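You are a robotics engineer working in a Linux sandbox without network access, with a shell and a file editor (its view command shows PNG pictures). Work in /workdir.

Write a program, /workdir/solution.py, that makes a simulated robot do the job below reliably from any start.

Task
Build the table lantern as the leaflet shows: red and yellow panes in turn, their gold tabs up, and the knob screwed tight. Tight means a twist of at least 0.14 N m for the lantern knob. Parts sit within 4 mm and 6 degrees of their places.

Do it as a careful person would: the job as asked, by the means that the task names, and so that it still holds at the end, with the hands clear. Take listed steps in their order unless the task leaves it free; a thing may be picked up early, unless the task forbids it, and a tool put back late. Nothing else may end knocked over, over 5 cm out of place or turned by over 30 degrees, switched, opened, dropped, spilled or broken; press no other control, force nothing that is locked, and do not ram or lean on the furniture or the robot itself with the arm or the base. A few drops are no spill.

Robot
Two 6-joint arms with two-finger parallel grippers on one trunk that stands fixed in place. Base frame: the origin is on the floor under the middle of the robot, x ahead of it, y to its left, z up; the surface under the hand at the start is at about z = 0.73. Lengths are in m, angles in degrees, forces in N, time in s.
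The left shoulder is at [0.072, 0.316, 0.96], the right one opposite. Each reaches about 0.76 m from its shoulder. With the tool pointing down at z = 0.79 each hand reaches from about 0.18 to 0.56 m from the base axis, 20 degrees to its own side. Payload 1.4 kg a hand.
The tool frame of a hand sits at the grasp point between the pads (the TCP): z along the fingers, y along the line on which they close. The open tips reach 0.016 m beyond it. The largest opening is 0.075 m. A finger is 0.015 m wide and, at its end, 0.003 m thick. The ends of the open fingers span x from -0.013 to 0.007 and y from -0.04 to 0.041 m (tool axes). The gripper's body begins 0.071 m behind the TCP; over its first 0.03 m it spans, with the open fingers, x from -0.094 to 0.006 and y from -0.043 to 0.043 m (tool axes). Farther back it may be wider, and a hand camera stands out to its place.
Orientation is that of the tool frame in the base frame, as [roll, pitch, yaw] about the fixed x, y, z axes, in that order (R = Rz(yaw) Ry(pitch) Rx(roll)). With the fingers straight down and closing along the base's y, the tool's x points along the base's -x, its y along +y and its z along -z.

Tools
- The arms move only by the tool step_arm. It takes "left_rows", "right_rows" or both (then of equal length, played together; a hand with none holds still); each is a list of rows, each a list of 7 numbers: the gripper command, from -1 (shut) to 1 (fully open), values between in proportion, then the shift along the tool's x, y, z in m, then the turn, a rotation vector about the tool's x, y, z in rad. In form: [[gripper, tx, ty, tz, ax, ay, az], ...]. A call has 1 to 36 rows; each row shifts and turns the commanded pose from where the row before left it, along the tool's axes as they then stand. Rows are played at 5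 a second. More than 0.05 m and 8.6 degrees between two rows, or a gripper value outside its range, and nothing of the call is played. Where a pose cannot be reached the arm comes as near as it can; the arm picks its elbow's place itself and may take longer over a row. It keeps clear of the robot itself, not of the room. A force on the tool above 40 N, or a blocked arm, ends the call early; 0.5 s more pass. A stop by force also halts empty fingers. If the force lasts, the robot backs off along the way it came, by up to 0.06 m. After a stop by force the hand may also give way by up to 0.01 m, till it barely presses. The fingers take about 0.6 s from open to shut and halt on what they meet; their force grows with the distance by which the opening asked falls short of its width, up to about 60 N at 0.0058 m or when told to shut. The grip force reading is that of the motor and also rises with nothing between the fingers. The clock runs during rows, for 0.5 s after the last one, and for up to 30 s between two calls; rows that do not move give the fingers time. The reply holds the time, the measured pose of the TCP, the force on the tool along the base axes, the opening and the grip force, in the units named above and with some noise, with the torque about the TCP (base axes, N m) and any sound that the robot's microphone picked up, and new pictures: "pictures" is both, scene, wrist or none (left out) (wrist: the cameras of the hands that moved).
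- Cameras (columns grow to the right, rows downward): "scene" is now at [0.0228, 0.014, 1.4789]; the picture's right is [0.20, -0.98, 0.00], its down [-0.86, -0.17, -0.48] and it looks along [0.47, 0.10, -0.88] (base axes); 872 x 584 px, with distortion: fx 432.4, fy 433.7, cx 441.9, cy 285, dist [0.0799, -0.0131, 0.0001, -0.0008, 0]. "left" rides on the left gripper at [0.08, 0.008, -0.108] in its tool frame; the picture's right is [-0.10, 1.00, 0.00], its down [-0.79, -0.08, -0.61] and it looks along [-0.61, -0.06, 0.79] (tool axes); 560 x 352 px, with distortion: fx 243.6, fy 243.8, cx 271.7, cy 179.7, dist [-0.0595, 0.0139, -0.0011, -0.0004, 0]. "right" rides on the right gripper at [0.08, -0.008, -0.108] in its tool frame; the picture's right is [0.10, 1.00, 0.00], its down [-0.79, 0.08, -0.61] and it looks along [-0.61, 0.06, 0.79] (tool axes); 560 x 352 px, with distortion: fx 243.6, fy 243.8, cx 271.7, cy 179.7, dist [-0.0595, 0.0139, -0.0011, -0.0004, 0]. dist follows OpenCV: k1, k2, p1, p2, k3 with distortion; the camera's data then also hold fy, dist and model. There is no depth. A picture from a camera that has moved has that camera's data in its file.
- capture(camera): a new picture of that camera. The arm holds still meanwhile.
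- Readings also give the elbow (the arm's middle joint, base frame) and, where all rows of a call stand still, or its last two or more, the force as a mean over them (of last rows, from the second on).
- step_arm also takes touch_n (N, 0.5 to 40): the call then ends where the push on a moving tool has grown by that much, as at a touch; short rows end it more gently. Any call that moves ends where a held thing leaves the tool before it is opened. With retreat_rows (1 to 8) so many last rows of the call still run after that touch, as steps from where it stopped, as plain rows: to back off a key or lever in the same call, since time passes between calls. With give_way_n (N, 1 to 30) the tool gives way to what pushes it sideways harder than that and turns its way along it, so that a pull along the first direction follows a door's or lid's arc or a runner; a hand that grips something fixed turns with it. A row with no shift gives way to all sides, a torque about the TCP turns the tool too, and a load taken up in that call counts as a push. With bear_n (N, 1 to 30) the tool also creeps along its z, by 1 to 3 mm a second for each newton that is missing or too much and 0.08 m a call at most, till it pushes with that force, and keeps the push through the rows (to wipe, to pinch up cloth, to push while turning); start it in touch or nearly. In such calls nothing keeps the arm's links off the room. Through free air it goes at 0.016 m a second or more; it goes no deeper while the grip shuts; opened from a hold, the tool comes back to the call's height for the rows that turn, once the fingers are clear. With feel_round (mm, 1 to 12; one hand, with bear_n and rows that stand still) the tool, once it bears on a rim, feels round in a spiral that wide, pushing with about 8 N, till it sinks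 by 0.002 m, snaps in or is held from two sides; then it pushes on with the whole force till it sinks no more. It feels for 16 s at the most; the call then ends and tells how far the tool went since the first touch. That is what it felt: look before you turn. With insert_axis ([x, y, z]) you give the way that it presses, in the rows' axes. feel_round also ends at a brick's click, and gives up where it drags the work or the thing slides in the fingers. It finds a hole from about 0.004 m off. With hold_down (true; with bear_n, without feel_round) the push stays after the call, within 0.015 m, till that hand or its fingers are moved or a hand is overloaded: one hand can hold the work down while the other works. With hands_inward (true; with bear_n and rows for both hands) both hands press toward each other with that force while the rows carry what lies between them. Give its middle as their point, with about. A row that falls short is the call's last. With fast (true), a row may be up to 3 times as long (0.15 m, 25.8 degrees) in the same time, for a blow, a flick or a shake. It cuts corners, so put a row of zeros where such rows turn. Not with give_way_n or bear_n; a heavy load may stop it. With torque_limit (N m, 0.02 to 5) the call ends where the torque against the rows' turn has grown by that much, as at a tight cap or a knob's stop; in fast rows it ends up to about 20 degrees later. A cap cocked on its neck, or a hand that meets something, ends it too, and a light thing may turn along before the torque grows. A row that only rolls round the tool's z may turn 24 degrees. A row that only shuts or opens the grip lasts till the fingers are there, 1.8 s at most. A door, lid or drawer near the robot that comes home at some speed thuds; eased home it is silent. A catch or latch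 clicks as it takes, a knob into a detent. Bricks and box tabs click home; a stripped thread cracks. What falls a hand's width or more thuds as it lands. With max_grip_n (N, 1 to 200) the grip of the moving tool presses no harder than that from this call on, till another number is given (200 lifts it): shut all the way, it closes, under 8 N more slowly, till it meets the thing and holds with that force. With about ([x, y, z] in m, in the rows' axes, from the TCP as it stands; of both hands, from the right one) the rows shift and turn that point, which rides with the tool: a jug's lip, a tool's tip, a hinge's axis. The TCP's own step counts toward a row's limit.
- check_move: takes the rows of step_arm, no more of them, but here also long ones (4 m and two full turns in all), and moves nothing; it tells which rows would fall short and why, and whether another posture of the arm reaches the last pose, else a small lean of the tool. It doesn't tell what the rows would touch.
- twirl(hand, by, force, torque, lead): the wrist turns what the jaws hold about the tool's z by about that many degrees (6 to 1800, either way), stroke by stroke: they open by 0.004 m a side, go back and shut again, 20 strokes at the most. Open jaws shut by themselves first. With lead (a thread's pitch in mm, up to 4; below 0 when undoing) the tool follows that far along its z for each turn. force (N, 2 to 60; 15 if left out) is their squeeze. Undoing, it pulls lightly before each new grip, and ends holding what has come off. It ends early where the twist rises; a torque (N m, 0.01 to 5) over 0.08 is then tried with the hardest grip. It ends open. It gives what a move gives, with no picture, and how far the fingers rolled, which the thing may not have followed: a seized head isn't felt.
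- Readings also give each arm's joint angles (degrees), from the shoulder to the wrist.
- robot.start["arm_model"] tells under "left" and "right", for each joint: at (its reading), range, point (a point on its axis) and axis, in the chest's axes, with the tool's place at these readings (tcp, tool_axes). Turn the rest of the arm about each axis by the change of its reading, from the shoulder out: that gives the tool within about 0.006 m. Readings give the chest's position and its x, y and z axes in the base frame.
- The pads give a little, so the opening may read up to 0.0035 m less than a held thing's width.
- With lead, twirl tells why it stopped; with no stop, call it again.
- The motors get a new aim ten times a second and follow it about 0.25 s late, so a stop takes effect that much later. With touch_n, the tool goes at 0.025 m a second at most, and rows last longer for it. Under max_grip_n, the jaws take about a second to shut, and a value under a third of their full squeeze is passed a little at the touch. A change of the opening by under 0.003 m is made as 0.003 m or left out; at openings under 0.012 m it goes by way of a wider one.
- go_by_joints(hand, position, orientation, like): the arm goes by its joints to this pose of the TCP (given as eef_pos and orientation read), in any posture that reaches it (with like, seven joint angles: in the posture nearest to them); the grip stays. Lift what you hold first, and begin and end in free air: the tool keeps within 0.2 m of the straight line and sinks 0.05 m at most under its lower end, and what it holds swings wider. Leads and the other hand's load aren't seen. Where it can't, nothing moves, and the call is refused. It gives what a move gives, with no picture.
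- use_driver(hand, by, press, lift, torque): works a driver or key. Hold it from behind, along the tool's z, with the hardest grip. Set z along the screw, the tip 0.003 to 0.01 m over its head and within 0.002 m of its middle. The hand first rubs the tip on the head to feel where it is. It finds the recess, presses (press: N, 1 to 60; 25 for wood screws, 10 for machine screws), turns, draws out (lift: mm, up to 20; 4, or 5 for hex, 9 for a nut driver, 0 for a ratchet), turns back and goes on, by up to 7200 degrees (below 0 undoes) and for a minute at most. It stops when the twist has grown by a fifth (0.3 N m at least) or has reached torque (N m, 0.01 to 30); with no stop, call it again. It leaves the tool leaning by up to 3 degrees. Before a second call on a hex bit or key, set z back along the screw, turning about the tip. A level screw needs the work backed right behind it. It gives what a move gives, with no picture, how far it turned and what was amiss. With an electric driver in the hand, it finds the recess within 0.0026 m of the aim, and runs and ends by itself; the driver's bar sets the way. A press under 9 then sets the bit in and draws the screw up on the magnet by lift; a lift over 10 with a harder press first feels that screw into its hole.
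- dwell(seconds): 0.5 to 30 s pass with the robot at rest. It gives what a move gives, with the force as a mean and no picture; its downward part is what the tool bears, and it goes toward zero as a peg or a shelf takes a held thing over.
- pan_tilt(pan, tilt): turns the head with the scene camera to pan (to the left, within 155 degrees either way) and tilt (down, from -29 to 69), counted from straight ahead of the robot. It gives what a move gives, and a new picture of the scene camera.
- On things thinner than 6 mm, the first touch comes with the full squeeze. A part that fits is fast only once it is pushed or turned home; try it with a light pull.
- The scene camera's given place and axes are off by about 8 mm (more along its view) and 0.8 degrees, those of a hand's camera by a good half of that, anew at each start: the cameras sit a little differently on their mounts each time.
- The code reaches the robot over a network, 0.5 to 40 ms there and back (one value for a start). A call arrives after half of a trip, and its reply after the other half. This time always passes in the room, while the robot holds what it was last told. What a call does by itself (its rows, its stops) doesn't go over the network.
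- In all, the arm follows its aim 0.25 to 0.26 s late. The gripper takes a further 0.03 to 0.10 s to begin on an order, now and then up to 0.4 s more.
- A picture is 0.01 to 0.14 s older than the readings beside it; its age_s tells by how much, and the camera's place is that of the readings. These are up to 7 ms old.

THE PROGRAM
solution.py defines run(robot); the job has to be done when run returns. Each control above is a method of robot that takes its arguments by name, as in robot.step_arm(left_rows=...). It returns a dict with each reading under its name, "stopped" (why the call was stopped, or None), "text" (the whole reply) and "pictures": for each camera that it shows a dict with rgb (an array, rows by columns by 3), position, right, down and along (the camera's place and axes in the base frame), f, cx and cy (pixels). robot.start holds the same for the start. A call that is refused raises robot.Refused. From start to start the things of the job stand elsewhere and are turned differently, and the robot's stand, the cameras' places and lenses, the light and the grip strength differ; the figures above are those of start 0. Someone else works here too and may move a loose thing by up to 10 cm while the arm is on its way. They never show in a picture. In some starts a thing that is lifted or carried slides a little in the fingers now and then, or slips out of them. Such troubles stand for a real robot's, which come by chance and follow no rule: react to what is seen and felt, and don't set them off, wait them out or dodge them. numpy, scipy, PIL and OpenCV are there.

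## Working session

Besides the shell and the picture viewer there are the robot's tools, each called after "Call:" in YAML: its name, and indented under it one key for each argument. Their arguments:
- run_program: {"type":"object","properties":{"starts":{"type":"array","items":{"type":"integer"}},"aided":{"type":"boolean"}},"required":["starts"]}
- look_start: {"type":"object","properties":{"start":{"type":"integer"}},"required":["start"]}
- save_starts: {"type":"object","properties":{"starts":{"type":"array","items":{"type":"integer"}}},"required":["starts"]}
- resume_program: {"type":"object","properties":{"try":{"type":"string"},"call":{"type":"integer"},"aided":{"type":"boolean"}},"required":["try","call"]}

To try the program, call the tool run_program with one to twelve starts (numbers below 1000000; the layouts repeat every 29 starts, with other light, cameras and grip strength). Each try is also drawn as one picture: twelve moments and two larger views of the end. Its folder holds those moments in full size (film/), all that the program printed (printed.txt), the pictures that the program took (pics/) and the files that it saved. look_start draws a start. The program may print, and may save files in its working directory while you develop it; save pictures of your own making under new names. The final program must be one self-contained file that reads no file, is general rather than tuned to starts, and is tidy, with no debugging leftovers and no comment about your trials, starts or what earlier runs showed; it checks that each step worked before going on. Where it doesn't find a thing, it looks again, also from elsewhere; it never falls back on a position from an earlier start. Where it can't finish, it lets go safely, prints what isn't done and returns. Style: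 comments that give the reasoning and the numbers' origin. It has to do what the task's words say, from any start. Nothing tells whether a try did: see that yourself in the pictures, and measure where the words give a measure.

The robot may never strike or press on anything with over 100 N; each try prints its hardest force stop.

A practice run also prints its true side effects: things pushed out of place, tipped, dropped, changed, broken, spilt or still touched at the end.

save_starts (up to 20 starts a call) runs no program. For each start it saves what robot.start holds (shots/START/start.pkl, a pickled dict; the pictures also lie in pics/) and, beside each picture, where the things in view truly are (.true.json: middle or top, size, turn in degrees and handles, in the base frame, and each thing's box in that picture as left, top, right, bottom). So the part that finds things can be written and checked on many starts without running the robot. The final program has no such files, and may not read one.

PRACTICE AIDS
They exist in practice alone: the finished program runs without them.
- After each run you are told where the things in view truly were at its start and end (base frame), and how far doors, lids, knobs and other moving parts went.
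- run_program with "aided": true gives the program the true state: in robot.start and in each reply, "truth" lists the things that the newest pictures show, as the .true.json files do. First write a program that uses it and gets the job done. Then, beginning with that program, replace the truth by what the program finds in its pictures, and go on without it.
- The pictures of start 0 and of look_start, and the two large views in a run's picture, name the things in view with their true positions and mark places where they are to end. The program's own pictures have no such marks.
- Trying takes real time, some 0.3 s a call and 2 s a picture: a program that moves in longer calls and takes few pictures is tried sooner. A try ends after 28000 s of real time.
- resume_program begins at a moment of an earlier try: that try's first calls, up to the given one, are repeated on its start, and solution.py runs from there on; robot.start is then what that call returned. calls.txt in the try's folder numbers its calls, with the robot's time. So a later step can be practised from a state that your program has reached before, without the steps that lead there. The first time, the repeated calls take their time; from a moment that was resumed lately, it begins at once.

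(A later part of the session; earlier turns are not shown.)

```bash
cd /workdir; cat src/d_view.py src/e_a_kin.py src/e_parts_how.py
```

```text
# ---------------------------------------------------------------- pictures

class View:
    """One picture, with its lens and the edge maps that shapes are matched against."""

    BINS = 8                # edge directions told apart in the coarse search

    def __init__(self, picture):
        self.rgb = picture['rgb'].astype(np.float32) / 255
        self.height, self.width = self.rgb.shape[:2]
        self.focal = np.array([picture['f'], picture.get('fy', picture['f'])])
        self.centre = np.array([picture['cx'], picture['cy']])
        self.dist = np.asarray(picture.get('dist', np.zeros(5)), float)
        axes = np.c_[picture['right'], picture['down'], picture['along']]
        self.read = pose(picture['position'], Rotation.from_matrix(axes).as_matrix())
        # Edges are located in the picture as it is, but their strength counts against the
        # brightness around them, so that dark wood in shadow weighs like a lit table.
        self.smooth = cv2.GaussianBlur(self.rgb, (0, 0), 0.6)
        self.level = np.sqrt(cv2.GaussianBlur(self.rgb.max(axis=2), (0, 0), 2.0) + 0.05)
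        self.maps = {}

    def project(self, points):
        """Pixels of points given in the camera's frame."""
        x, y = np.moveaxis(points[..., :2] / np.maximum(points[..., 2:], 0.01), -1, 0)
        k1, k2, p1, p2, k3 = self.dist
        r2 = np.minimum(x * x + y * y, 3.0)     # the lens formula holds only inside the picture
        radial = 1 + r2 * (k1 + r2 * (k2 + r2 * k3))
        u = x * radial + 2 * p1 * x * y + p2 * (r2 + 2 * x * x)
        v = y * radial + 2 * p2 * x * y + p1 * (r2 + 2 * y * y)
        return np.stack([u, v], axis=-1) * self.focal + self.centre

    def rays(self, pixels):
        """Lines of sight (z = 1) of pixels."""
        matrix = np.array([[self.focal[0], 0, self.centre[0]], [0, self.focal[1], self.centre[1]], [0, 0, 1]])
        flat = cv2.undistortPoints(np.asarray(pixels, float).reshape(-1, 1, 2), matrix, self.dist)[:, 0]
        return np.c_[flat, np.ones(len(flat))]

    def inside(self, pixels, margin=3):
        return ((pixels > margin) & (pixels < [self.width - 1 - margin, self.height - 1 - margin])).all(axis=-1)

    @staticmethod
    def sample(image, pixels):
        """Image values at a table (rows x columns x 2) of pixels."""
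        return cv2.remap(image, pixels.astype(np.float32), None, cv2.INTER_LINEAR, borderMode=cv2.BORDER_REPLICATE)

    def warm(self, table):
        """Where the picture is redder or yellower than the grey table (these pixels), as every part is."""
        red, _, blue = cv2.split(cv2.GaussianBlur(self.rgb, (0, 0), 1.2))
        warmth = (red - blue) / (red + blue + 0.05)
        local = cv2.morphologyEx(warmth, cv2.MORPH_TOPHAT, np.ones((171, 171), np.uint8))
        return (local > 0.05) & (warmth > np.median(warmth[self.index(table)]) + 0.03)

    def depths(self, hiders):
        """How far off the known shapes are in the pixels that they take up, with a rim of two; 9 m elsewhere."""
        depth = np.full((self.height, self.width), 9, np.float32)
        solids = [apply(T, corners) for shape, T, _ in hiders for corners in shape.solids]
        for seen in sorted(solids, key=lambda seen: -seen[:, 2].mean()):
            if seen[:, 2].min() > 0.02:
                cv2.fillConvexPoly(depth, cv2.convexHull(np.rint(self.project(seen)).astype(np.int32)), seen[:, 2].mean())
        depth[[0, -1]] = depth[:, [0, -1]] = 0
        return cv2.erode(depth, np.ones((5, 5), np.uint8))

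    def index(self, pixels):
        """Row and column of the nearest pixels inside the picture."""
        return (np.clip(pixels[..., 1] + 0.5, 0, self.height - 1).astype(int),
                np.clip(pixels[..., 0] + 0.5, 0, self.width - 1).astype(int))

    def edge_map(self, reach):
        """For each direction, how well an edge runs within about `reach` pixels of each pixel."""
        if reach not in self.maps:
            gx, gy = (cv2.Sobel(self.smooth, cv2.CV_32F, *order, scale=1 / 8) for order in ((1, 0), (0, 1)))
            xx, xy, yy = ((a * b).sum(axis=2) / self.level ** 2 for a, b in ((gx, gx), (gx, gy), (gy, gy)))
            layers = []
            for angle in np.arange(self.BINS) * np.pi / self.BINS:
                c, s = np.cos(angle), np.sin(angle)
                across = np.maximum(c * c * xx + 2 * c * s * xy + s * s * yy, 0)
                layer = (across / (xx + yy + 1e-6)) ** 3 * across / (across + 0.08 ** 2)
                if reach > 1:
                    disc = cv2.getStructuringElement(cv2.MORPH_ELLIPSE, (reach | 1, reach | 1))
                    layer = cv2.dilate(layer.astype(np.float32), disc)
                layer = cv2.GaussianBlur(layer.astype(np.float32), (0, 0), 0.6 * reach)
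                # Clutter has edges everywhere; taking off part of the local mean keeps it from attracting.
                layer -= 0.5 * cv2.GaussianBlur(layer, (0, 0), 2 * reach + 3)
                layer[[0, -1]] = layer[:, [0, -1]] = 0
                layers.append(layer)
            self.maps[reach] = np.array(layers)
        return self.maps[reach]

    def edge_score(self, pixels, normals, reach):
        """Edge-map values at the pixels, for edges with these normals."""
        layer = np.rint(np.arctan2(normals[..., 1], normals[..., 0]) * self.BINS / np.pi).astype(int) % self.BINS
        return self.edge_map(reach)[(layer, *self.index(pixels))]

    def nearest_edges(self, pixels, normals, reach):
        """Along each normal: the distance to the likeliest edge, its weight (0: none) and its way to the light."""
        step = 0.5
        steps = np.arange(-reach - 1.5, reach + 1.51, step)
        along = normals[:, ::-1] * [1, -1]
        line = pixels[:, None] + steps[None, :, None] * normals[:, None]
        profile = sum(self.sample(self.smooth, line + t * along[:, None]) for t in (-1, 0, 1)) / 3
        change = profile[:, 2:] - profile[:, :-2]
        slope = np.linalg.norm(change, axis=2) / self.sample(self.level, pixels[:, None])
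        before, middle, after = slope[:, :-2], slope[:, 1:-1], slope[:, 2:]
        steps = steps[2:-2]
        merit = middle * ((middle >= before) & (middle > after)) * np.exp(-0.5 * (steps / (0.6 * reach)) ** 2)
        best = (np.arange(len(pixels)), merit.argmax(axis=1))
        bend = np.minimum(before[best] - 2 * middle[best] + after[best], -1e-9)
        distance = steps[best[1]] + step * np.clip(0.5 * (before[best] - after[best]) / bend, -0.5, 0.5)
        # Grain alone gives slopes up to about 0.02.
        weight = np.clip((middle[best] - 0.02) / 0.08, 0, 1) * (merit[best] > 0)
        return distance, weight, unit(change[:, 1:-1][best] + 1e-9).sum(axis=1) / np.sqrt(3)


def visible_edges(view, shape, T, hiders):
    """The edge points of a shape at T (camera frame) that show: points, tangents in its own frame.

    hiders lists (shape, pose in the camera frame, margin) of all else that may be in the way.
    """
    eye = inv(T)[:3, 3]
    points, tangents = shape.edges(eye)
    seen = apply(T, points)
    keep = (seen[:, 2] > 0.03) & view.inside(view.project(seen))
    points, tangents = points[keep], tangents[keep]
    for other, place, margin in [(shape, T, -0.3 * MM)] + hiders:
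        back = inv(place)
        keep = ~other.hides(apply(back @ T, points), back[:3, 3], margin)
        points, tangents = points[keep], tangents[keep]
    return points, tangents


def edge_pixels(view, T, points, tangents):
    """Pixels, picture normals and foreshortening (pixels per edge point) of edge points."""
    pixels = view.project(apply(T, points))
    along = view.project(apply(T, points + 0.1 * Shape.SPACING * tangents)) - pixels
    length = np.linalg.norm(along, axis=1) + 1e-9
    return pixels, along[:, ::-1] * [1, -1] / length[:, None], 10 * length


class Search:
    """What a picture leaves unexplained: the warm pixels that no known thing takes up."""

    def __init__(self, view, camera, places, hiders):
        self.view, self.camera, self.places = view, camera, places
        self.depths = view.depths(hiders)
        self.covered = self.depths < 9
        table = view.project(apply(inv(camera), places))
        bare = table[~self.covered[view.index(table)]]
        self.fresh = ~self.covered & (view.warm(bare) if len(bare) > 100 else False)

    def fills(self, points):
        """The share of points (camera frame, ... x n x 3) that are not on bare table; 0 unless some explain fresh pixels."""
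        where = self.view.index(self.view.project(points))
        return (self.fresh | self.covered)[where].mean(axis=-1) * (self.fresh[where].mean(axis=-1) > 0.15)

    def poses(self, shape, rests):
        """Tries a shape in each rest pose at each place; returns the best few distinct poses in the room."""
        random, back, view = np.random.default_rng(0), inv(self.camera), self.view
        shifts = (self.places @ back[:3, :3].T).astype(np.float32)
        skin, outlines, found = random.choice(shape.skin, 32), {}, []
        reach = 3 if self.camera[2, 3] > TABLE + 0.5 else 5       # about half the places' spacing, in pixels
        for rest in rests:
            T, kept = back @ rest, np.arange(len(shifts))
            for count in (6, 32):
                filled = self.fills(apply(T, skin[:count]).astype(np.float32) + shifts[kept, None])
                kept, filled = kept[filled > 0.65], filled[filled > 0.65]
            # Which edges show changes little within some 15 degrees of view.
            eyes = (self.camera[:3, 3] - self.places[kept] - rest[:3, 3]) @ rest[:3, :3]
            sides = np.rint(4 * unit(eyes))
            for key in np.unique(sides, axis=0):
                same = (sides == key).all(axis=1)
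                if tuple(key) not in outlines:
                    points, tangents = shape.edges(eyes[same][0])
                    shown = random.permutation(len(points))[:600]
                    shown = shown[~shape.hides(points[shown], eyes[same][0], -0.3 * MM)][:150]
                    outlines[tuple(key)] = points[shown], points[shown] + MM * tangents[shown]
                seen, ahead = (apply(T, points).astype(np.float32) + shifts[kept[same], None] for points in outlines[tuple(key)])
                pixels = view.project(seen)
                shows = seen[..., 2] < self.depths[view.index(pixels)]
                scores = view.edge_score(pixels, (view.project(ahead) - pixels)[..., ::-1] * [1, -1], reach) * shows
                scores = scores.mean(axis=1) / np.sqrt(shows.mean(axis=1) + 0.01) + 0.1 * filled[same]
                found += [(score, place, rest) for score, place in zip(scores, self.places[kept[same]])]
        best, apart = [], max(12 * MM, 0.1 * np.ptp(skin, axis=0).max())
        for _, place, rest in sorted(found, key=lambda entry: -entry[0])[:600]:
            T = pose(place) @ rest
            if len(best) < 8 and all(np.abs(apply(T, skin) - apply(other, skin)).max() > apart for other in best):
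                best.append(T)
        return best


# ---------------------------------------------------------------- kinematics

class Linkage:
    """One arm in closed form. Joints: swing, shoulder, elbow, wrist pitch, wrist yaw, roll.

    The three middle joints bend in one upright plane and are counted from straight up;
    the lengths and ranges are those of robot.start['arm_model'].
    """

    SHOULDER, UPPER, FORE, CRANK, WRIST = 0.02, 0.264, 0.245, 0.06, 0.074
    TCP = np.array([0.044, 0, 0.166])       # from the wrist's centre, in the tool's axes
    LOW = np.array([-140, -88, 14, -88, -88, -118]) * DEG       # the elbow is stretched at 14
    HIGH = np.array([140, 118, 175, 88, 88, 118]) * DEG

    def __init__(self, start, side):
        points = np.array(start['arm_model'][side]['point']) + start['chest position']
        self.base = np.array([*points[0, :2], points[1, 2]])

    def frames(self, q):
        """Tool pose, and a point on and the axis of each joint, for joint angles (... x 6)."""
        swing, shoulder, elbow, pitch, yaw, roll = np.moveaxis(q, -1, 0)
        out = np.stack([np.cos(swing), np.sin(swing), 0 * swing], axis=-1)
        across = np.cross(Z, out)

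        def leaning(angle):
            return np.sin(angle)[..., None] * out + np.cos(angle)[..., None] * Z

        bend = shoulder + elbow + pitch
        points = [self.base + 0 * out, self.base + self.SHOULDER * out]
        points.append(points[-1] + self.UPPER * leaning(shoulder))
        points.append(points[-1] + self.FORE * leaning(shoulder + elbow) + self.CRANK * leaning(shoulder + elbow - np.pi / 2))
        points += 2 * [points[-1] + self.WRIST * leaning(bend)]
        hinge = leaning(bend + np.pi / 2)
        z = np.cos(yaw)[..., None] * leaning(bend) - np.sin(yaw)[..., None] * across
        x = np.cos(roll)[..., None] * hinge + np.sin(roll)[..., None] * np.cross(z, hinge)
        T = np.zeros(q.shape[:-1] + (4, 4))
        T[..., :3, :3] = np.stack([x, np.cross(z, x), z], axis=-1)
        T[..., :3, 3] = points[-1] + T[..., :3, :3] @ self.TCP
        T[..., 3, 3] = 1
        return T, np.stack(points, axis=-2), np.stack([Z + 0 * out, across, across, across, hinge, z], axis=-2)

    def tool(self, q):
        return self.frames(q)[0]

    def joints(self, T):
        """Joint angles for tool poses (... x 4 x 4); out of reach, the elbow comes out below its range."""
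        centre = T[..., :3, 3] - T[..., :3, :3] @ self.TCP - self.base
        swing = np.arctan2(centre[..., 1], centre[..., 0])
        c, s = np.cos(swing)[..., None], np.sin(swing)[..., None]
        out, across = c * T[..., 0, :3] + s * T[..., 1, :3], c * T[..., 1, :3] - s * T[..., 0, :3]
        bend = np.arctan2(out[..., 2], T[..., 2, 2]) % (2 * np.pi)
        reach = np.hypot(centre[..., 0], centre[..., 1]) - self.SHOULDER - self.WRIST * np.sin(bend)
        rise = centre[..., 2] - self.WRIST * np.cos(bend)
        fore = np.hypot(self.FORE, self.CRANK)
        cosine = (reach ** 2 + rise ** 2 - self.UPPER ** 2 - fore ** 2) / (2 * self.UPPER * fore)
        knee = np.arccos(np.clip(cosine, -1, 1)) - np.maximum(cosine - 1, 0)
        shoulder = np.arctan2(reach, rise) - np.arctan2(fore * np.sin(knee), self.UPPER + fore * np.cos(knee))
        elbow = knee + np.arctan2(self.CRANK, self.FORE)
        return np.stack([swing, shoulder, elbow, bend - shoulder - elbow,
                         -np.arcsin(np.clip(across[..., 2], -1, 1)), np.arctan2(across[..., 0], across[..., 1])], axis=-1)

    def room(self, q):
        """The least angle left to the end of any joint's range; the elbow's stretch counts a third."""
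        low = (q - self.LOW) * [1, 1, 1 / 3, 1, 1, 1]
        return np.minimum(low, self.HIGH - q).min(axis=-1)


def grasp(place, facing, pitch):
    """Tool pose at a place: the fingers point down, then swing up by pitch toward the heading `facing`."""
    return pose(place, rot(facing * Z) @ rot((np.pi - pitch) * Y))


# ---------------------------------------------------------------- how each part is held and fitted

PAD = pose(mm(0, 0, 8))     # the middle of the pads' ends, where they touch first
AROUND = range(0, 360, 15)

# holds: tool poses in the part's frame; width and opening of the jaws in m; squeeze in N;
# tilt: the tool's lean from upright, in degrees, that serves best.
Grip = namedtuple('Grip', 'holds width opening squeeze tilt')

# entry: the part's height over its seat at the first touch; rest: the height at which it is let go;
# points: the places on it that must meet their counterparts, to within `tolerance`;
# play: how loosely it sits, in mm and degrees.
Joint = namedtuple('Joint', 'entry rest points tolerance play')

# period: the turn in degrees after which it looks the same (0: any); rests: how it can lie on the table;
# share: how much of its outline a picture must show; weight in N; rise: the lift that frees it;
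# grips and side_grips: for when it is upright and when it lies on its side.
Kind = namedtuple('Kind', 'shape period rests share weight rise grips side_grips joint',
                  defaults=(0.5, 0, 0, (), (), None))


def grasps(place, facings, pitches, at=EYE):
    """Tool poses, in a part's frame, that have the pads at a place; angles in degrees."""
    return np.array([at @ grasp(place, f * DEG, p * DEG) @ inv(PAD) for p in pitches for f in facings])


def side_grasps(place, facing=180):
    """Holds on a lying part from above, with the hand either way round, leaning toward the part's top."""
    pitches = np.arange(45, 91, 5)
    return np.vstack([grasps(place, [facing], pitches), grasps(place, [facing + 180], -pitches)])


def lying(height, middle, up=X):
    """A part on its side, with the axis `up` upward and its middle over the origin."""
    turn = np.array([Z, np.cross(up, Z), up])
    return pose(height * MM * Z, turn) @ pose(-middle * MM * Z)


TIP = np.zeros((1, 3))
KINDS = {
    'foot': Kind(foot_shape(), 60, [EYE], 0.5, 8.0, 25 * MM,
                 [Grip(grasps(mm(0, 0, 37), AROUND, (5, 15, 25, 35)), 49.4 * MM, 62 * MM, 60, 10)]),
    'roof': Kind(roof_shape(), 60, [EYE], 0.4, 2.5, 50 * MM,
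                 [Grip(grasps(mm(0, 0, 79), AROUND, range(5, 61, 5)), 30 * MM, 50 * MM, 60, 25)], (),
                 Joint(14 * MM, 0, np.c_[polygon(70 * MM), np.zeros(6)], 1.2 * MM, ([1, 1, .5], [.3, .3, 1.5]))),
    # The crown is held across the two rails of one side.
    'crown': Kind(crown_shape(), 60, [EYE], 0.5, 0.8, 50 * MM,
                  [Grip(np.vstack([grasps(mm(0, 0, 10.5), (0, 180), range(0, 41, 10), at) for at in SLOTS]),
                        22 * MM, 45 * MM, 60, 20)], (),
                  Joint(13 * MM, 0, np.array(SOCKETS)[:, :3, 3], 1.2 * MM, ([1, 1, .5], [.3, .3, .5]))),
    'rack': Kind(rack_shape(), 180, [EYE], 0.45),
    'stand': Kind(stand_shape(), 180, [EYE], 0.45),
    'leaflet': Kind(leaflet_shape(), 90, [EYE], 0.4),
    'post': Kind(post_shape(), 0, [lying(7.5, 70.5)], 0.4, 0.3, 40 * MM,
                 [Grip(grasps(mm(0, 0, 92), AROUND, range(15, 46, 5)), 16 * MM, 32 * MM, 60, 25)],
                 [Grip(side_grasps(mm(3.5, 0, 80)), 16 * MM, 36 * MM, 60, 20)],
                 Joint(13.5 * MM, 0, TIP, 0.7 * MM, ([.4, .4, .5], [.5, .5, 0]))),
    # A pane is held at its tab, by the faces or by the edges, and let go before the fingers meet the crown.
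    'pane': Kind(pane_shape(), 360, [lying(2.5, 76.5, Y)], 0.5, 0.3, 35 * MM,
                 [Grip(grasps(mm(0, 0, 147), (0, 180), range(-10, 51, 5)), 5 * MM, 22 * MM, 40, 20),
                  Grip(grasps(mm(0, 0, 147), (90, 270), range(20, 51, 5)), 60 * MM, 72 * MM, 20, 25)],
                 [Grip(side_grasps(mm(0, 7.5, 140), 270), 60 * MM, 75 * MM, 30, 20)],
                 Joint(140 * MM, 5 * MM, mm((-30, 0, 0), (30, 0, 0)), 0.7 * MM, ([.7, .5, .5], [.3, .3, .5]))),
    'candle': Kind(candle_shape(), 0, [EYE, lying(19, 35)], 0.5, 0.6, 50 * MM,
                   [Grip(grasps(mm(0, 0, 55), AROUND, range(5, 51, 5)), 38 * MM, 55 * MM, 20, 25)],
                   [Grip(side_grasps(mm(0, 0, 50)), 38 * MM, 58 * MM, 30, 20)],
                   Joint(12 * MM, 0, TIP, 0.6 * MM, ([.7, .7, .5], [.3, .3, 0]))),
    # The knob slides 7 mm onto the stud before the thread takes.
    'knob': Kind(knob_shape(), 0, [lying(14, 18), EYE], 0.5, 0.3, 40 * MM,
                 [Grip(grasps(mm(0, 0, 11.5), AROUND, range(20, 46, 5)), 28 * MM, 50 * MM, 30, 35)],
                 [Grip(side_grasps(mm(0, 0, 11)), 28 * MM, 50 * MM, 30, 20)],
                 Joint(7 * MM, 0, TIP, 0.4 * MM, ([.5, .5, 1], [1, 1, 0]))),
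}


def flat(T):
    """The upright pose on the table below T, with the same heading."""
    return pose([*T[:2, 3], TABLE], yaw_of(T) * Z)
```

```bash
cd /workdir; cat src/f_belief.py src/g_arm.py
```

```text
# ---------------------------------------------------------------- what is known, and how well

FIXED = np.zeros((6, 6))


class Belief:
    """One Kalman filter over the errors of all things, cameras and arms.

    The readings are off by up to 6 degrees and the fits are about a millimetre wide, so every
    picture serves both to place the things in it and to calibrate the arm that took it.
    """

    SIZE = 220

    def __init__(self):
        self.cover = np.zeros((self.SIZE, self.SIZE))
        self.members = []

    def enrol(self, member, cover):
        start = self.members[-1].block.stop if self.members else 0
        member.block = slice(start, start + len(cover))
        self.members.append(member)
        self.loosen(member.block, cover)

    def save(self):
        return self.cover.copy(), [dict(vars(member)) for member in self.members]

    def restore(self, saved):
        self.cover = saved[0].copy()
        for member, values in zip(self.members, saved[1]):
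            vars(member).update(values)

    def loosen(self, block, cover):
        self.cover[block, block] += cover

    def recast(self, block, jacobian):
        """Makes a block's errors a linear function of all present errors."""
        self.cover[block] = jacobian @ self.cover
        self.cover[:, block] = self.cover @ jacobian.T

    def learn(self, jacobian, surprise, noise):
        shared = self.cover @ jacobian.T
        gain = np.linalg.solve(jacobian @ shared + noise, shared.T).T
        self.cover -= gain @ shared.T
        self.cover = (self.cover + self.cover.T) / 2
        for member in self.members:
            member.correct(gain[member.block] @ surprise)


class Thing:
    """A part, a holder or a camera, posed in its parent: the room (None), another thing or an arm."""

    def __init__(self, belief, name, shape=None, parent=None, T=EYE, cover=FIXED):
        self.belief, self.name, self.shape, self.parent, self.T = belief, name, shape, parent, T
        self.slip = FIXED       # how it may be found shifted without warning
        self.lost = False
        belief.enrol(self, cover)

    def put(self, parent, T, cover, slip=FIXED):
        """Gives it a new pose that owes nothing to the old one."""
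        self.parent, self.T, self.slip, self.lost = parent, T, slip, False
        self.belief.recast(self.block, np.zeros((6, Belief.SIZE)))
        self.belief.loosen(self.block, cover)

    def pass_to(self, parent, cover, slip):
        """Gives it a new parent where it stands; cover is what the change may do to its pose."""
        T = self.world()
        self.belief.recast(self.block, adjoint(inv(T)) @ (self.jacobian() - parent.jacobian()))
        self.belief.loosen(self.block, cover)
        self.parent, self.T, self.slip = parent, inv(parent.world()) @ T, slip

    def world(self):
        return self.parent.world() @ self.T if self.parent else self.T

    def jacobian(self):
        """Its motion in the room's axes for each error in the filter."""
        J = self.parent.jacobian() if self.parent else np.zeros((6, Belief.SIZE))
        J[:, self.block] = adjoint(self.world())
        return J

    def correct(self, step):
        self.T = nudge(self.T, step)


def edge_slopes(view, T, points, normals):
    """How far each edge point moves across its edge, in pixels, for each small step of the pose."""
    seen = apply(T, points)
    pixels = view.project(seen)
    slope = np.stack([((view.project(seen + 1e-5 * axis) - pixels) * normals).sum(axis=1) for axis in T[:3, :3].T], axis=1) / 1e-5
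    return np.c_[slope, np.cross(points, slope)]


class Fit:
    """The pose of a shape in a picture, found near a forecast T whose covariance is `cover`."""

    def __init__(self, view, shape, T, cover, hiders):
        self.view, self.forecast = view, T
        self.cover = cover + doubt(0.05, 0.02)
        self.step, self.information = np.zeros(6), np.zeros((6, 6))
        self.share = self.length = 0.0
        points, tangents = visible_edges(view, shape, T, hiders)
        if len(points) < 15:
            return
        _, normals, lengths = edge_pixels(view, T, points, tangents)
        slopes = edge_slopes(view, T, points, normals)
        blur = np.percentile(np.sqrt(((slopes @ self.cover) * slopes).sum(axis=1)), 90)
        if blur > 1.2:
            self.search(points, normals, lengths, blur)
            points, tangents = visible_edges(view, shape, self.pose(), hiders)
        if len(points) >= 15:
            self.refine(points, tangents)

    def pose(self):
        return nudge(self.forecast, self.step)

    def search(self, points, normals, lengths, blur):
        """Breeds random poses toward the best overlap with ever sharper edge maps."""
        random = np.random.default_rng(0)
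        chosen = np.argsort(random.random(len(points)) / np.minimum(lengths, 2.5))[:240]
        points, normals = points[chosen], normals[chosen]
        root = np.linalg.cholesky(self.cover)
        draws = random.normal(size=(int(min(400 * blur, 5000)), 6))
        draws[0] = 0
        for reach, kept in [(9, 100), (9, 60), (5, 40), (5, 30), (3, 30), (3, 20), (1, 20), (1, 10)]:
            if reach > 1.5 * blur + 1.5:
                continue
            steps = draws @ root.T
            turned = points @ Rotation.from_rotvec(steps[:, 3:]).as_matrix().transpose(0, 2, 1)
            pixels = self.view.project(apply(self.forecast, turned + steps[:, None, :3]).astype(np.float32))
            score = self.view.edge_score(pixels, normals[None], reach).mean(axis=1) - 0.003 * (draws ** 2).sum(axis=1)
            best = draws[np.argsort(-score)[:kept]]
            a, b, c = best[random.integers(kept, size=(3, 500))]
            draws = np.vstack([best, a + 0.6 * (b - c)])
        self.step = root @ draws[0]

    def refine(self, points, tangents):
        """Draws each edge point to the nearest edge in the picture, by robust least squares.

        Blur and gloss shift all edges toward the dark by up to half a pixel. That shift is fitted
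        too, for on a slender part it would pass for several millimetres of distance.
        """
        prior, bias = np.linalg.inv(self.cover), 0.0
        for reach in (3, 2.5, 2, 2, 1.5, 1.5):
            T = self.pose()
            pixels, normals, lengths = edge_pixels(self.view, T, points, tangents)
            distance, strength, lighter = self.view.nearest_edges(pixels, normals, reach)
            slopes = edge_slopes(self.view, T, points, normals)
            lengths = np.minimum(lengths, 2.5)
            # Neighbouring points err alike, so each 2.5 pixels of edge count with an error of 1 pixel.
            miss = distance - bias * lighter
            weight = strength * lengths / 2.5 / (1 + (4 * miss / reach) ** 2)
            to_bias = weight * lighter / (weight @ lighter ** 2 + 1 / 0.4 ** 2)
            weighted = slopes.T * weight - np.outer(slopes.T @ (weight * lighter), to_bias)
            self.information = weighted @ slopes
            change = np.linalg.solve(self.information + prior, weighted @ distance - prior @ self.step)
            self.step, bias = self.step + change, to_bias @ (distance - slopes @ change)
        self.bias = bias
        self.seen = points[strength > 0.2]
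        self.length = lengths.sum()
        self.share = lengths[(np.abs(miss) < 0.7) & (strength > 0.2)].sum() / self.length

    def reading(self):
        """What the picture alone says: the step from the forecast, and its covariance."""
        faint = 1e-4 * np.linalg.inv(self.cover)
        noise = np.linalg.inv(self.information + faint)
        step = self.step + noise @ np.linalg.solve(self.cover, self.step)
        # Shading and small errors of the shapes leave an outline off by 0.3 mm and 0.3 pixels, however
        # long it is. That tells most on the distance and the tilt, which are judged by its size.
        middle = self.seen.mean(axis=0)
        sight = middle - inv(self.pose())[:3, 3]
        size = np.linalg.norm(np.cross(self.seen - middle, unit(sight)), axis=1).mean()
        error = np.hypot(0.3 * MM, 0.3 * np.linalg.norm(sight) / self.view.focal[0])
        depth = np.r_[sight * error / size, 0, 0, 0]
        return step, noise + np.outer(depth, depth) + doubt(0.3, 0.6 * error / size / DEG, pose(middle))


# ---------------------------------------------------------------- the arms

def read_pose(reply, side):
    turn = Rotation.from_euler('xyz', reply[side + '_orientation'], degrees=True)
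    return pose(reply[side + '_eef_pos'], turn.as_matrix())


class Arm:
    """An arm as it truly stands, given its readings and the errors learnt so far."""

    # Errors of the six joints, in degrees: prior mean and spread, from fits of pictures to readings.
    # The rows multiply: 1, the gravity torque (N m), its sign, the last direction of travel, and 1
    # again for a rest that holds only while the posture changes little.
    ERRORS = np.array([[0, 0, 0, 1.5, 0, 0], [0, .047, .02, .35, .6, 0], [0, 0, 0, .1, .1, 0],
                       [-.15, -.045, 0, -.03, -.06, -.07], [0, 0, 0, 0, 0, 0]]) * DEG
    SPREADS = np.array([[.7, .7, .7, 2.2, 2.2, 2.2], [0, .03, .04, .2, .4, 0], [0, 0, 0, .1, .1, .05],
                        [.05, .04, .03, .04, .05, .06], [.08, .08, .08, .12, .15, .15]]) * DEG
    MASSES = [0, 1.3, 0.9, 0.45, 0.4, 0.7]      # kg, carried beyond each joint
    STIFFNESS = np.array([80, 80, 80, 14, 10, 10])      # N m / rad, from pressing on the table
    LINKS = [link_shape(264, 38, 38), link_shape(252, 35, 70), link_shape(74, 35, 70)]
    WRIST = wrist_shape()

    def __init__(self, belief, start, side):
        self.belief, self.side = belief, side
        self.linkage = Linkage(start, side)
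        self.base = Thing(belief, 'base', T=pose(self.linkage.base + mm(5, 0, 0), -0.6 * DEG * Y), cover=doubt([6, 4, 4], [.4, .6, .3]))
        self.errors = self.ERRORS.copy()
        belief.enrol(self, np.diag(self.SPREADS.ravel() ** 2))
        self.command = read_pose(start, side)
        self.q = self.linkage.joints(self.command)
        self.gap, self.grip, self.twist = start[side + '_finger_gap'], 1.0, 0.0
        self.travel = np.zeros(6)
        self.holding, self.span, self.weight = None, 0.0, 0.0      # of a held thing: its Grip, the gap on it, its weight
        # How far the command has to lead a joint that moves backward or forward; refined in use.
        self.lead = np.array([[-.3, -.6, -.75, -.4, -.45, -.4], [.3, .6, .3, .4, .45, .4]]) * DEG
        self.mount = inv(self.command) @ View(start['pictures'][side]).read
        self.camera = Thing(belief, side, parent=self, T=self.mount, cover=doubt([3, 2.5, 4.5], 0.35))

    def factors(self, q, travel):
        T, points, axes = self.linkage.frames(q)
        ends = np.concatenate([points[..., 1:, :], T[..., None, :3, 3]], axis=-2)
        moments = (points + ends) / 2 * np.c_[self.MASSES]
        beyond = np.cumsum(moments[..., ::-1, :], axis=-2)[..., ::-1, :] - points * np.c_[np.cumsum(self.MASSES[::-1])[::-1]]
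        torque = (np.cross(beyond, -9.81 * Z) * axes).sum(axis=-1)
        return np.stack(np.broadcast_arrays(1.0, torque, np.tanh(torque / 0.05), travel, 1.0), axis=-2)

    def bent(self, q, travel=None):
        """True joint angles for read ones."""
        return q + (self.factors(q, self.travel if travel is None else travel) * self.errors).sum(axis=-2)

    def sag(self, q):
        """The joints' give under each newton that hangs from the tool, with the sign that makes up for it."""
        T, points, axes = self.linkage.frames(q)
        return np.cross(axes, T[:3, 3] - points)[:, 2] / self.STIFFNESS

    def shift(self):
        return self.base.T @ pose(-self.linkage.base)

    def world(self, q=None):
        return self.shift() @ self.linkage.tool(self.bent(self.q if q is None else q))

    def joints_for(self, T, travel=None):
        """The readings at which the tool is truly at T (... x 4 x 4)."""
        q = true = self.linkage.joints(inv(self.shift()) @ T)
        for _ in range(2):
            q = q + true - self.bent(q, travel)
        return q

    def jacobian(self):
        _, points, axes = self.linkage.frames(self.bent(self.q))
        twists = adjoint(self.shift()) @ np.c_[np.cross(points, axes), axes].T
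        J = self.base.jacobian()
        J[:, self.block] = np.hstack([twists * factor for factor in self.factors(self.q, self.travel)])
        return J

    def correct(self, step):
        self.errors = self.errors + step.reshape(self.errors.shape)

    def moved(self, path):
        """Takes note of joint readings passed on the way, the last being the present one."""
        change = np.linalg.norm(path[-1] - self.q)
        for q in path:
            self.travel = np.clip(self.travel + (q - self.q) / (0.25 * DEG), -1, 1)
            self.q = q
        kept, rest = np.exp(-change / (40 * DEG)), slice(self.block.stop - 6, self.block.stop)
        self.errors[-1] *= kept
        self.belief.cover[rest] *= kept
        self.belief.cover[:, rest] *= kept
        self.belief.loosen(rest, np.diag(self.SPREADS[-1] ** 2) * (1 - kept ** 2))

    def bodies(self, q=None, gap=None):
        """(shape, pose in the room) of the jaws, the wrist and the three links."""
        T, points, axes = self.linkage.frames(self.bent(self.q if q is None else q))
        places = [T, T]
        for a, b in zip(points[1:4], points[2:5]):
            places.append(pose(a, np.c_[np.cross(axes[1], unit(b - a)), axes[1], unit(b - a)]))
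        shapes = [jaw_shape(round((self.gap if gap is None else gap) / MM)), self.WRIST] + self.LINKS
        return [(shape, self.shift() @ place) for shape, place in zip(shapes, places)]
```

```bash
cd /workdir; cat src/h_eyes.py
```

```text
# ---------------------------------------------------------------- looking

class Trouble(Exception):
    """A step did not go as planned; the caller looks again and retries or gives up."""


class Part(Thing):
    """A thing on the table. It counts as lost until a picture has shown it."""

    def __init__(self, belief, name):
        self.kind = KINDS[name]
        super().__init__(belief, name, self.kind.shape)
        self.lost, self.fitted = True, 0        # fitted: the number of its seat on the lantern, from 1
        self.haunts = []        # (parent, pose) of seats that it may have dropped into
        self.tints = []

    def astray(self):
        """Whether it is lost, or sits on something that is."""
        return self.lost or isinstance(self.parent, Part) and self.parent.astray()

    def rests(self):
        """Its ways to lie on the table, turned in steps of some 6 mm at its ends, nearest to how it lay."""
        poses = []
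        for rest in self.kind.rests:
            upright = tilt_of(rest) < 1 * DEG
            period = self.kind.period * DEG if upright else 2 * np.pi
            radius = np.linalg.norm(apply(rest, self.shape.corners)[:, :2], axis=1).max()
            count = int(period * np.clip(radius, 0.025, 0.14) / (8 * MM)) + 1
            poses += [pose(turn=(upright * yaw_of(self.world()) + period * ((k + 0.5) / count - 0.5)) * Z) @ rest
                      for k in range(count)]
        return poses

    def adrift(self, T, shift, turn):
        """Covariance of its pose T when it may be shifted (mm) and turned (degrees) flat on the table."""
        spins_unseen = self.kind.period == 0 and tilt_of(T) < 45 * DEG
        return doubt([shift, shift, 0.15], [0.05, 0.05, 0 if spins_unseen else turn], inv(T) @ flat(T))

    def lay(self, T, shift, turn):
        """Notes that it lies on the table at T, give or take so many mm and degrees."""
        self.put(None, T, self.adrift(T, shift, turn), self.adrift(T, 4, 10 if self.name == 'knob' else 3))

    def lose(self):
        """Notes that its place is unknown; the last one is kept, to begin the search there."""
        if self.parent and not isinstance(self.parent, Arm):
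            self.haunts = self.haunts + [(self.parent, self.T)]
        self.put(None, self.world(), FIXED)
        self.lost = True

    def seat(self, parent, T):
        """Notes that it sits in a seat of the parent. A part that hangs on a rim shows as a slip."""
        shift, turn = self.kind.joint.play
        self.put(parent, T, doubt(np.array(shift), np.array(turn)), doubt([2, 2, 5], [2.5, 2.5, 2 * (self.kind.period > 0)]))


class Eyes:
    """What stands where, as the three cameras tell it."""

    TRUNK, GROUND = trunk_shape(), ground_shape()
    HEAD_DOUBT = doubt([5, 5, 12], 0.7)
    ENOUGH = 50             # pixels of outline; less could be matched by chance

    def __init__(self, robot):
        self.robot = robot
        self.belief = Belief()
        self.arms = self.left, self.right = [Arm(self.belief, robot.start, side) for side in ('left', 'right')]
        self.head = Thing(self.belief, 'scene', T=View(robot.start['pictures']['scene']).read, cover=self.HEAD_DOUBT)
        self.table = pose([0.55, 0, TABLE])     # the middle of its top
        # The large things come first: once found, they explain the pixels in which small ones might be fancied.
        names = ['foot', 'roof', 'crown', 'rack', 'stand', 'leaflet'] + 6 * ['pane'] + 6 * ['post'] + ['candle', 'knob']
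        self.things = [Part(self.belief, name) for name in names]
        self.foot, self.roof, self.crown, self.rack, self.stand, self.leaflet = self.things[:6]
        self.panes, self.posts = self.things[6:12], self.things[12:18]
        self.candle, self.knob = self.things[18:]
        for part, holder, seat in zip(self.panes + self.posts, 6 * [self.rack] + 6 * [self.stand], BAYS + COLLARS):
            part.seat(holder, seat)

    def other(self, arm):
        return self.arms[arm is self.left]

    def held(self, arm):
        return next((thing for thing in self.things if thing.parent is arm), None)

    def known(self):
        """The things whose places are known."""
        return [thing for thing in self.things if not thing.astray()]

    def family(self, thing):
        """A thing and all that sits on it."""
        return [thing] + [each for child in self.things if child.parent is thing for each in self.family(child)]

    @staticmethod
    def skins(things):
        """Points all over these things, in the room."""
        return np.vstack([np.zeros((1, 3))] + [apply(thing.world(), thing.shape.skin) for thing in things])

    def hiders(self, camera, skip):
        """All that may stand between a camera and the things in `skip`, in the camera's frame."""
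        back = inv(camera.world())
        hiders = [(thing.shape, back @ thing.world(), 0) for thing in self.known() if thing not in skip]
        for arm in self.arms:
            own = camera.parent is arm
            hiders += [(shape, back @ T, 0.7 * MM if own else 4 * MM) for shape, T in arm.bodies()[:1 if own else None]]
        return hiders + [(self.TRUNK, back, 0)] * (camera is self.head)

    def forecast(self, camera, thing):
        """A thing's pose in a camera's frame, and how that pose depends on the filter's errors."""
        T = thing.world()
        return inv(camera.world()) @ T, adjoint(inv(T)) @ (thing.jacobian() - camera.jacobian())

    @staticmethod
    def joined(things):
        """The things as one shape, in the frame of the first."""
        return Group([(thing.shape, inv(things[0].world()) @ thing.world()) for thing in things])

    def match(self, view, camera, things, share, noise=FIXED, guess=FIXED):
        """Fits things as one in a picture, and learns from it if that share of their outline shows.

        noise is added to the fit's own. guess is added to the doubt of a pose that was itself read off the picture.
        """
        T, jacobian = self.forecast(camera, things[0])
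        fit = Fit(view, self.joined(things), T, jacobian @ self.belief.cover @ jacobian.T, self.hiders(camera, things))
        if fit.length >= self.ENOUGH and fit.share >= share:
            step, own_noise = fit.reading()
            self.belief.loosen(things[0].block, guess)
            self.belief.learn(jacobian, step, own_noise + noise)
        return fit

    def locate(self, views, thing):
        """Matches a thing in (camera, picture) pairs. True: found; False: not there; None: the pictures do not tell."""
        def attempt():
            fits = [self.match(view, camera, [thing], thing.kind.share) for camera, view in views]
            fits = [fit for fit in fits if fit.length >= self.ENOUGH]
            return np.average([fit.share for fit in fits], weights=[fit.length for fit in fits]) if fits else np.nan

        before = self.belief.save()
        share = attempt()
        if share < 0.8 and thing.slip.any():
            # It may have slipped. A looser fit always gains a little, so it must gain clearly, over all pictures.
            after = self.belief.save()
            self.belief.restore(before)
            self.belief.loosen(thing.block, thing.slip)
            looser = attempt()
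            if looser > max(share + 0.07, thing.kind.share + 0.03):
                share = looser
            else:
                self.belief.restore(after)
        if share >= thing.kind.share:
            for camera, view in views if thing in self.panes else []:
                self.see_colour(view, camera, thing)
            return True
        return False if share < thing.kind.share - 0.12 else None

    def see_colour(self, view, camera, pane):
        """Notes green over red in a pane's ground colour: low for a red pane, high for a yellow one."""
        T = inv(camera.world()) @ pane.world()
        points, _ = visible_edges(view, self.GROUND, T, self.hiders(camera, [pane]))
        if len(points) > 10 and abs(unit(T[:3, 3]) @ T[:3, 1]) > 0.25:
            red, green, _ = view.smooth[view.index(view.project(apply(T, points)))].T
            pane.tints = pane.tints + [np.median(green / (red + 0.01))]

    def picture(self, camera):
        view = View(self.robot.capture(camera=camera.name)['pictures'][camera.name])
        arm = camera.parent
        if arm:
            arm.moved([arm.linkage.joints(view.read @ inv(arm.mount))])
            self.orient(view, camera)
        return view

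    def orient(self, view, camera):
        """A hand camera that may be far off is first set right by all things at once, which cannot be mistaken."""
        things = [thing for thing in self.known() if thing.parent not in self.arms]
        if things and (camera.jacobian() @ self.belief.cover @ camera.jacobian().T)[3:, 3:].trace() > (1.2 * DEG) ** 2:
            self.match(view, camera, things, 0.3, doubt(2.5, 0.5))

    def look(self, cameras, things):
        """Takes pictures and locates the things in them, in this order."""
        views = [(camera, self.picture(camera)) for camera in cameras]
        return {thing: self.locate(views, thing) if thing in self.known() else None for thing in things}

    def see_fingers(self, arm, view):
        """The fingers' outline in the hand's picture tells where the camera sits on its mount."""
        jacobian = np.zeros((6, Belief.SIZE))
        jacobian[:, arm.camera.block] = -adjoint(arm.camera.T)
        fit = Fit(view, jaw_shape(round(arm.gap / MM)), inv(arm.camera.T), jacobian @ self.belief.cover @ jacobian.T, [])
        if fit.share > 0.45:
            self.belief.learn(jacobian, *fit.reading())

    # ------------------------------------------------------------ finding things anew

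    def find_table(self):
        """Turns the head to the table and returns its picture. The window's rails look like the far edge, so several distances are tried."""
        view = View(self.robot.pan_tilt(pan=0, tilt=58)['pictures']['scene'])
        self.head.put(None, view.read, self.HEAD_DOUBT)
        fits = [Fit(view, table_shape(), inv(view.read) @ pose([x, 0, TABLE]), doubt([20, 80, 12], [0.7, 0.7, 2]), self.hiders(self.head, []))
                for x in np.arange(0.42, 0.7, 0.05)]
        best = max(fits, key=lambda fit: fit.share)
        if best.share < 0.4:
            raise Trouble('the table does not show')
        self.table = flat(view.read @ best.pose())
        return view

    def grid(self, step, margin):
        """Places on the table, at least `margin` from its edges."""
        x, y = (np.arange(margin - size / 2, size / 2 - margin, step) for size in TABLE_SIZE)
        return apply(self.table, np.stack(np.broadcast_arrays(x[:, None], y, 0), axis=-1).reshape(-1, 3))

    def find(self, view, camera, thing):
        """Seeks a thing, with all that sits on it, in the seats it has been near and all over the table."""
        family, before, options = self.family(thing), self.belief.save(), []
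        shape = self.joined(family)
        search = Search(view, camera.world(), self.grid(7 * MM, -20 * MM), self.hiders(camera, family))
        others = self.skins([each for each in self.known() if each not in family])
        for parent, T in thing.haunts + [(None, T) for T in search.poses(shape, thing.rests())]:
            if parent:
                thing.seat(parent, T)
                self.belief.loosen(thing.block, thing.slip)
            else:
                thing.lay(T, 5, 10 if thing is self.knob else 4)
            fit = self.match(view, camera, family, thing.kind.share, guess=FIXED if parent else thing.adrift(T, 60, 30))
            filled = 1 if parent else search.fills(apply(fit.pose(), shape.skin))
            apart = parent or thing.shape.distance(apply(inv(thing.world()), others)).min() > -5 * MM
            # The shorter an outline, the more of it may be matched by chance.
            if fit.length >= self.ENOUGH and fit.share >= thing.kind.share + 1.3 / np.sqrt(fit.length) and filled > 0.65 and apart:
                options.append((fit.share * filled ** 2 * fit.length ** 0.3, self.belief.save()))
            self.belief.restore(before)
        if options:
            self.belief.restore(max(options, key=lambda option: option[0])[1])
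        return bool(options)

    def survey(self, view, camera):
        """Checks the loose things in a picture, and seeks those that are lost or not where they were."""
        for thing in self.things:
            if thing.fitted or thing.parent in self.arms or thing.parent and thing.parent.astray():
                continue
            if thing.lost or self.locate([(camera, view)], thing) is False:
                # A part that misses from its bay may also mean that its holder was taken to stand one bay off.
                if not self.find(view, camera, thing) and not thing.lost and thing.parent in (self.rack, self.stand):
                    self.find(view, camera, thing.parent)
```

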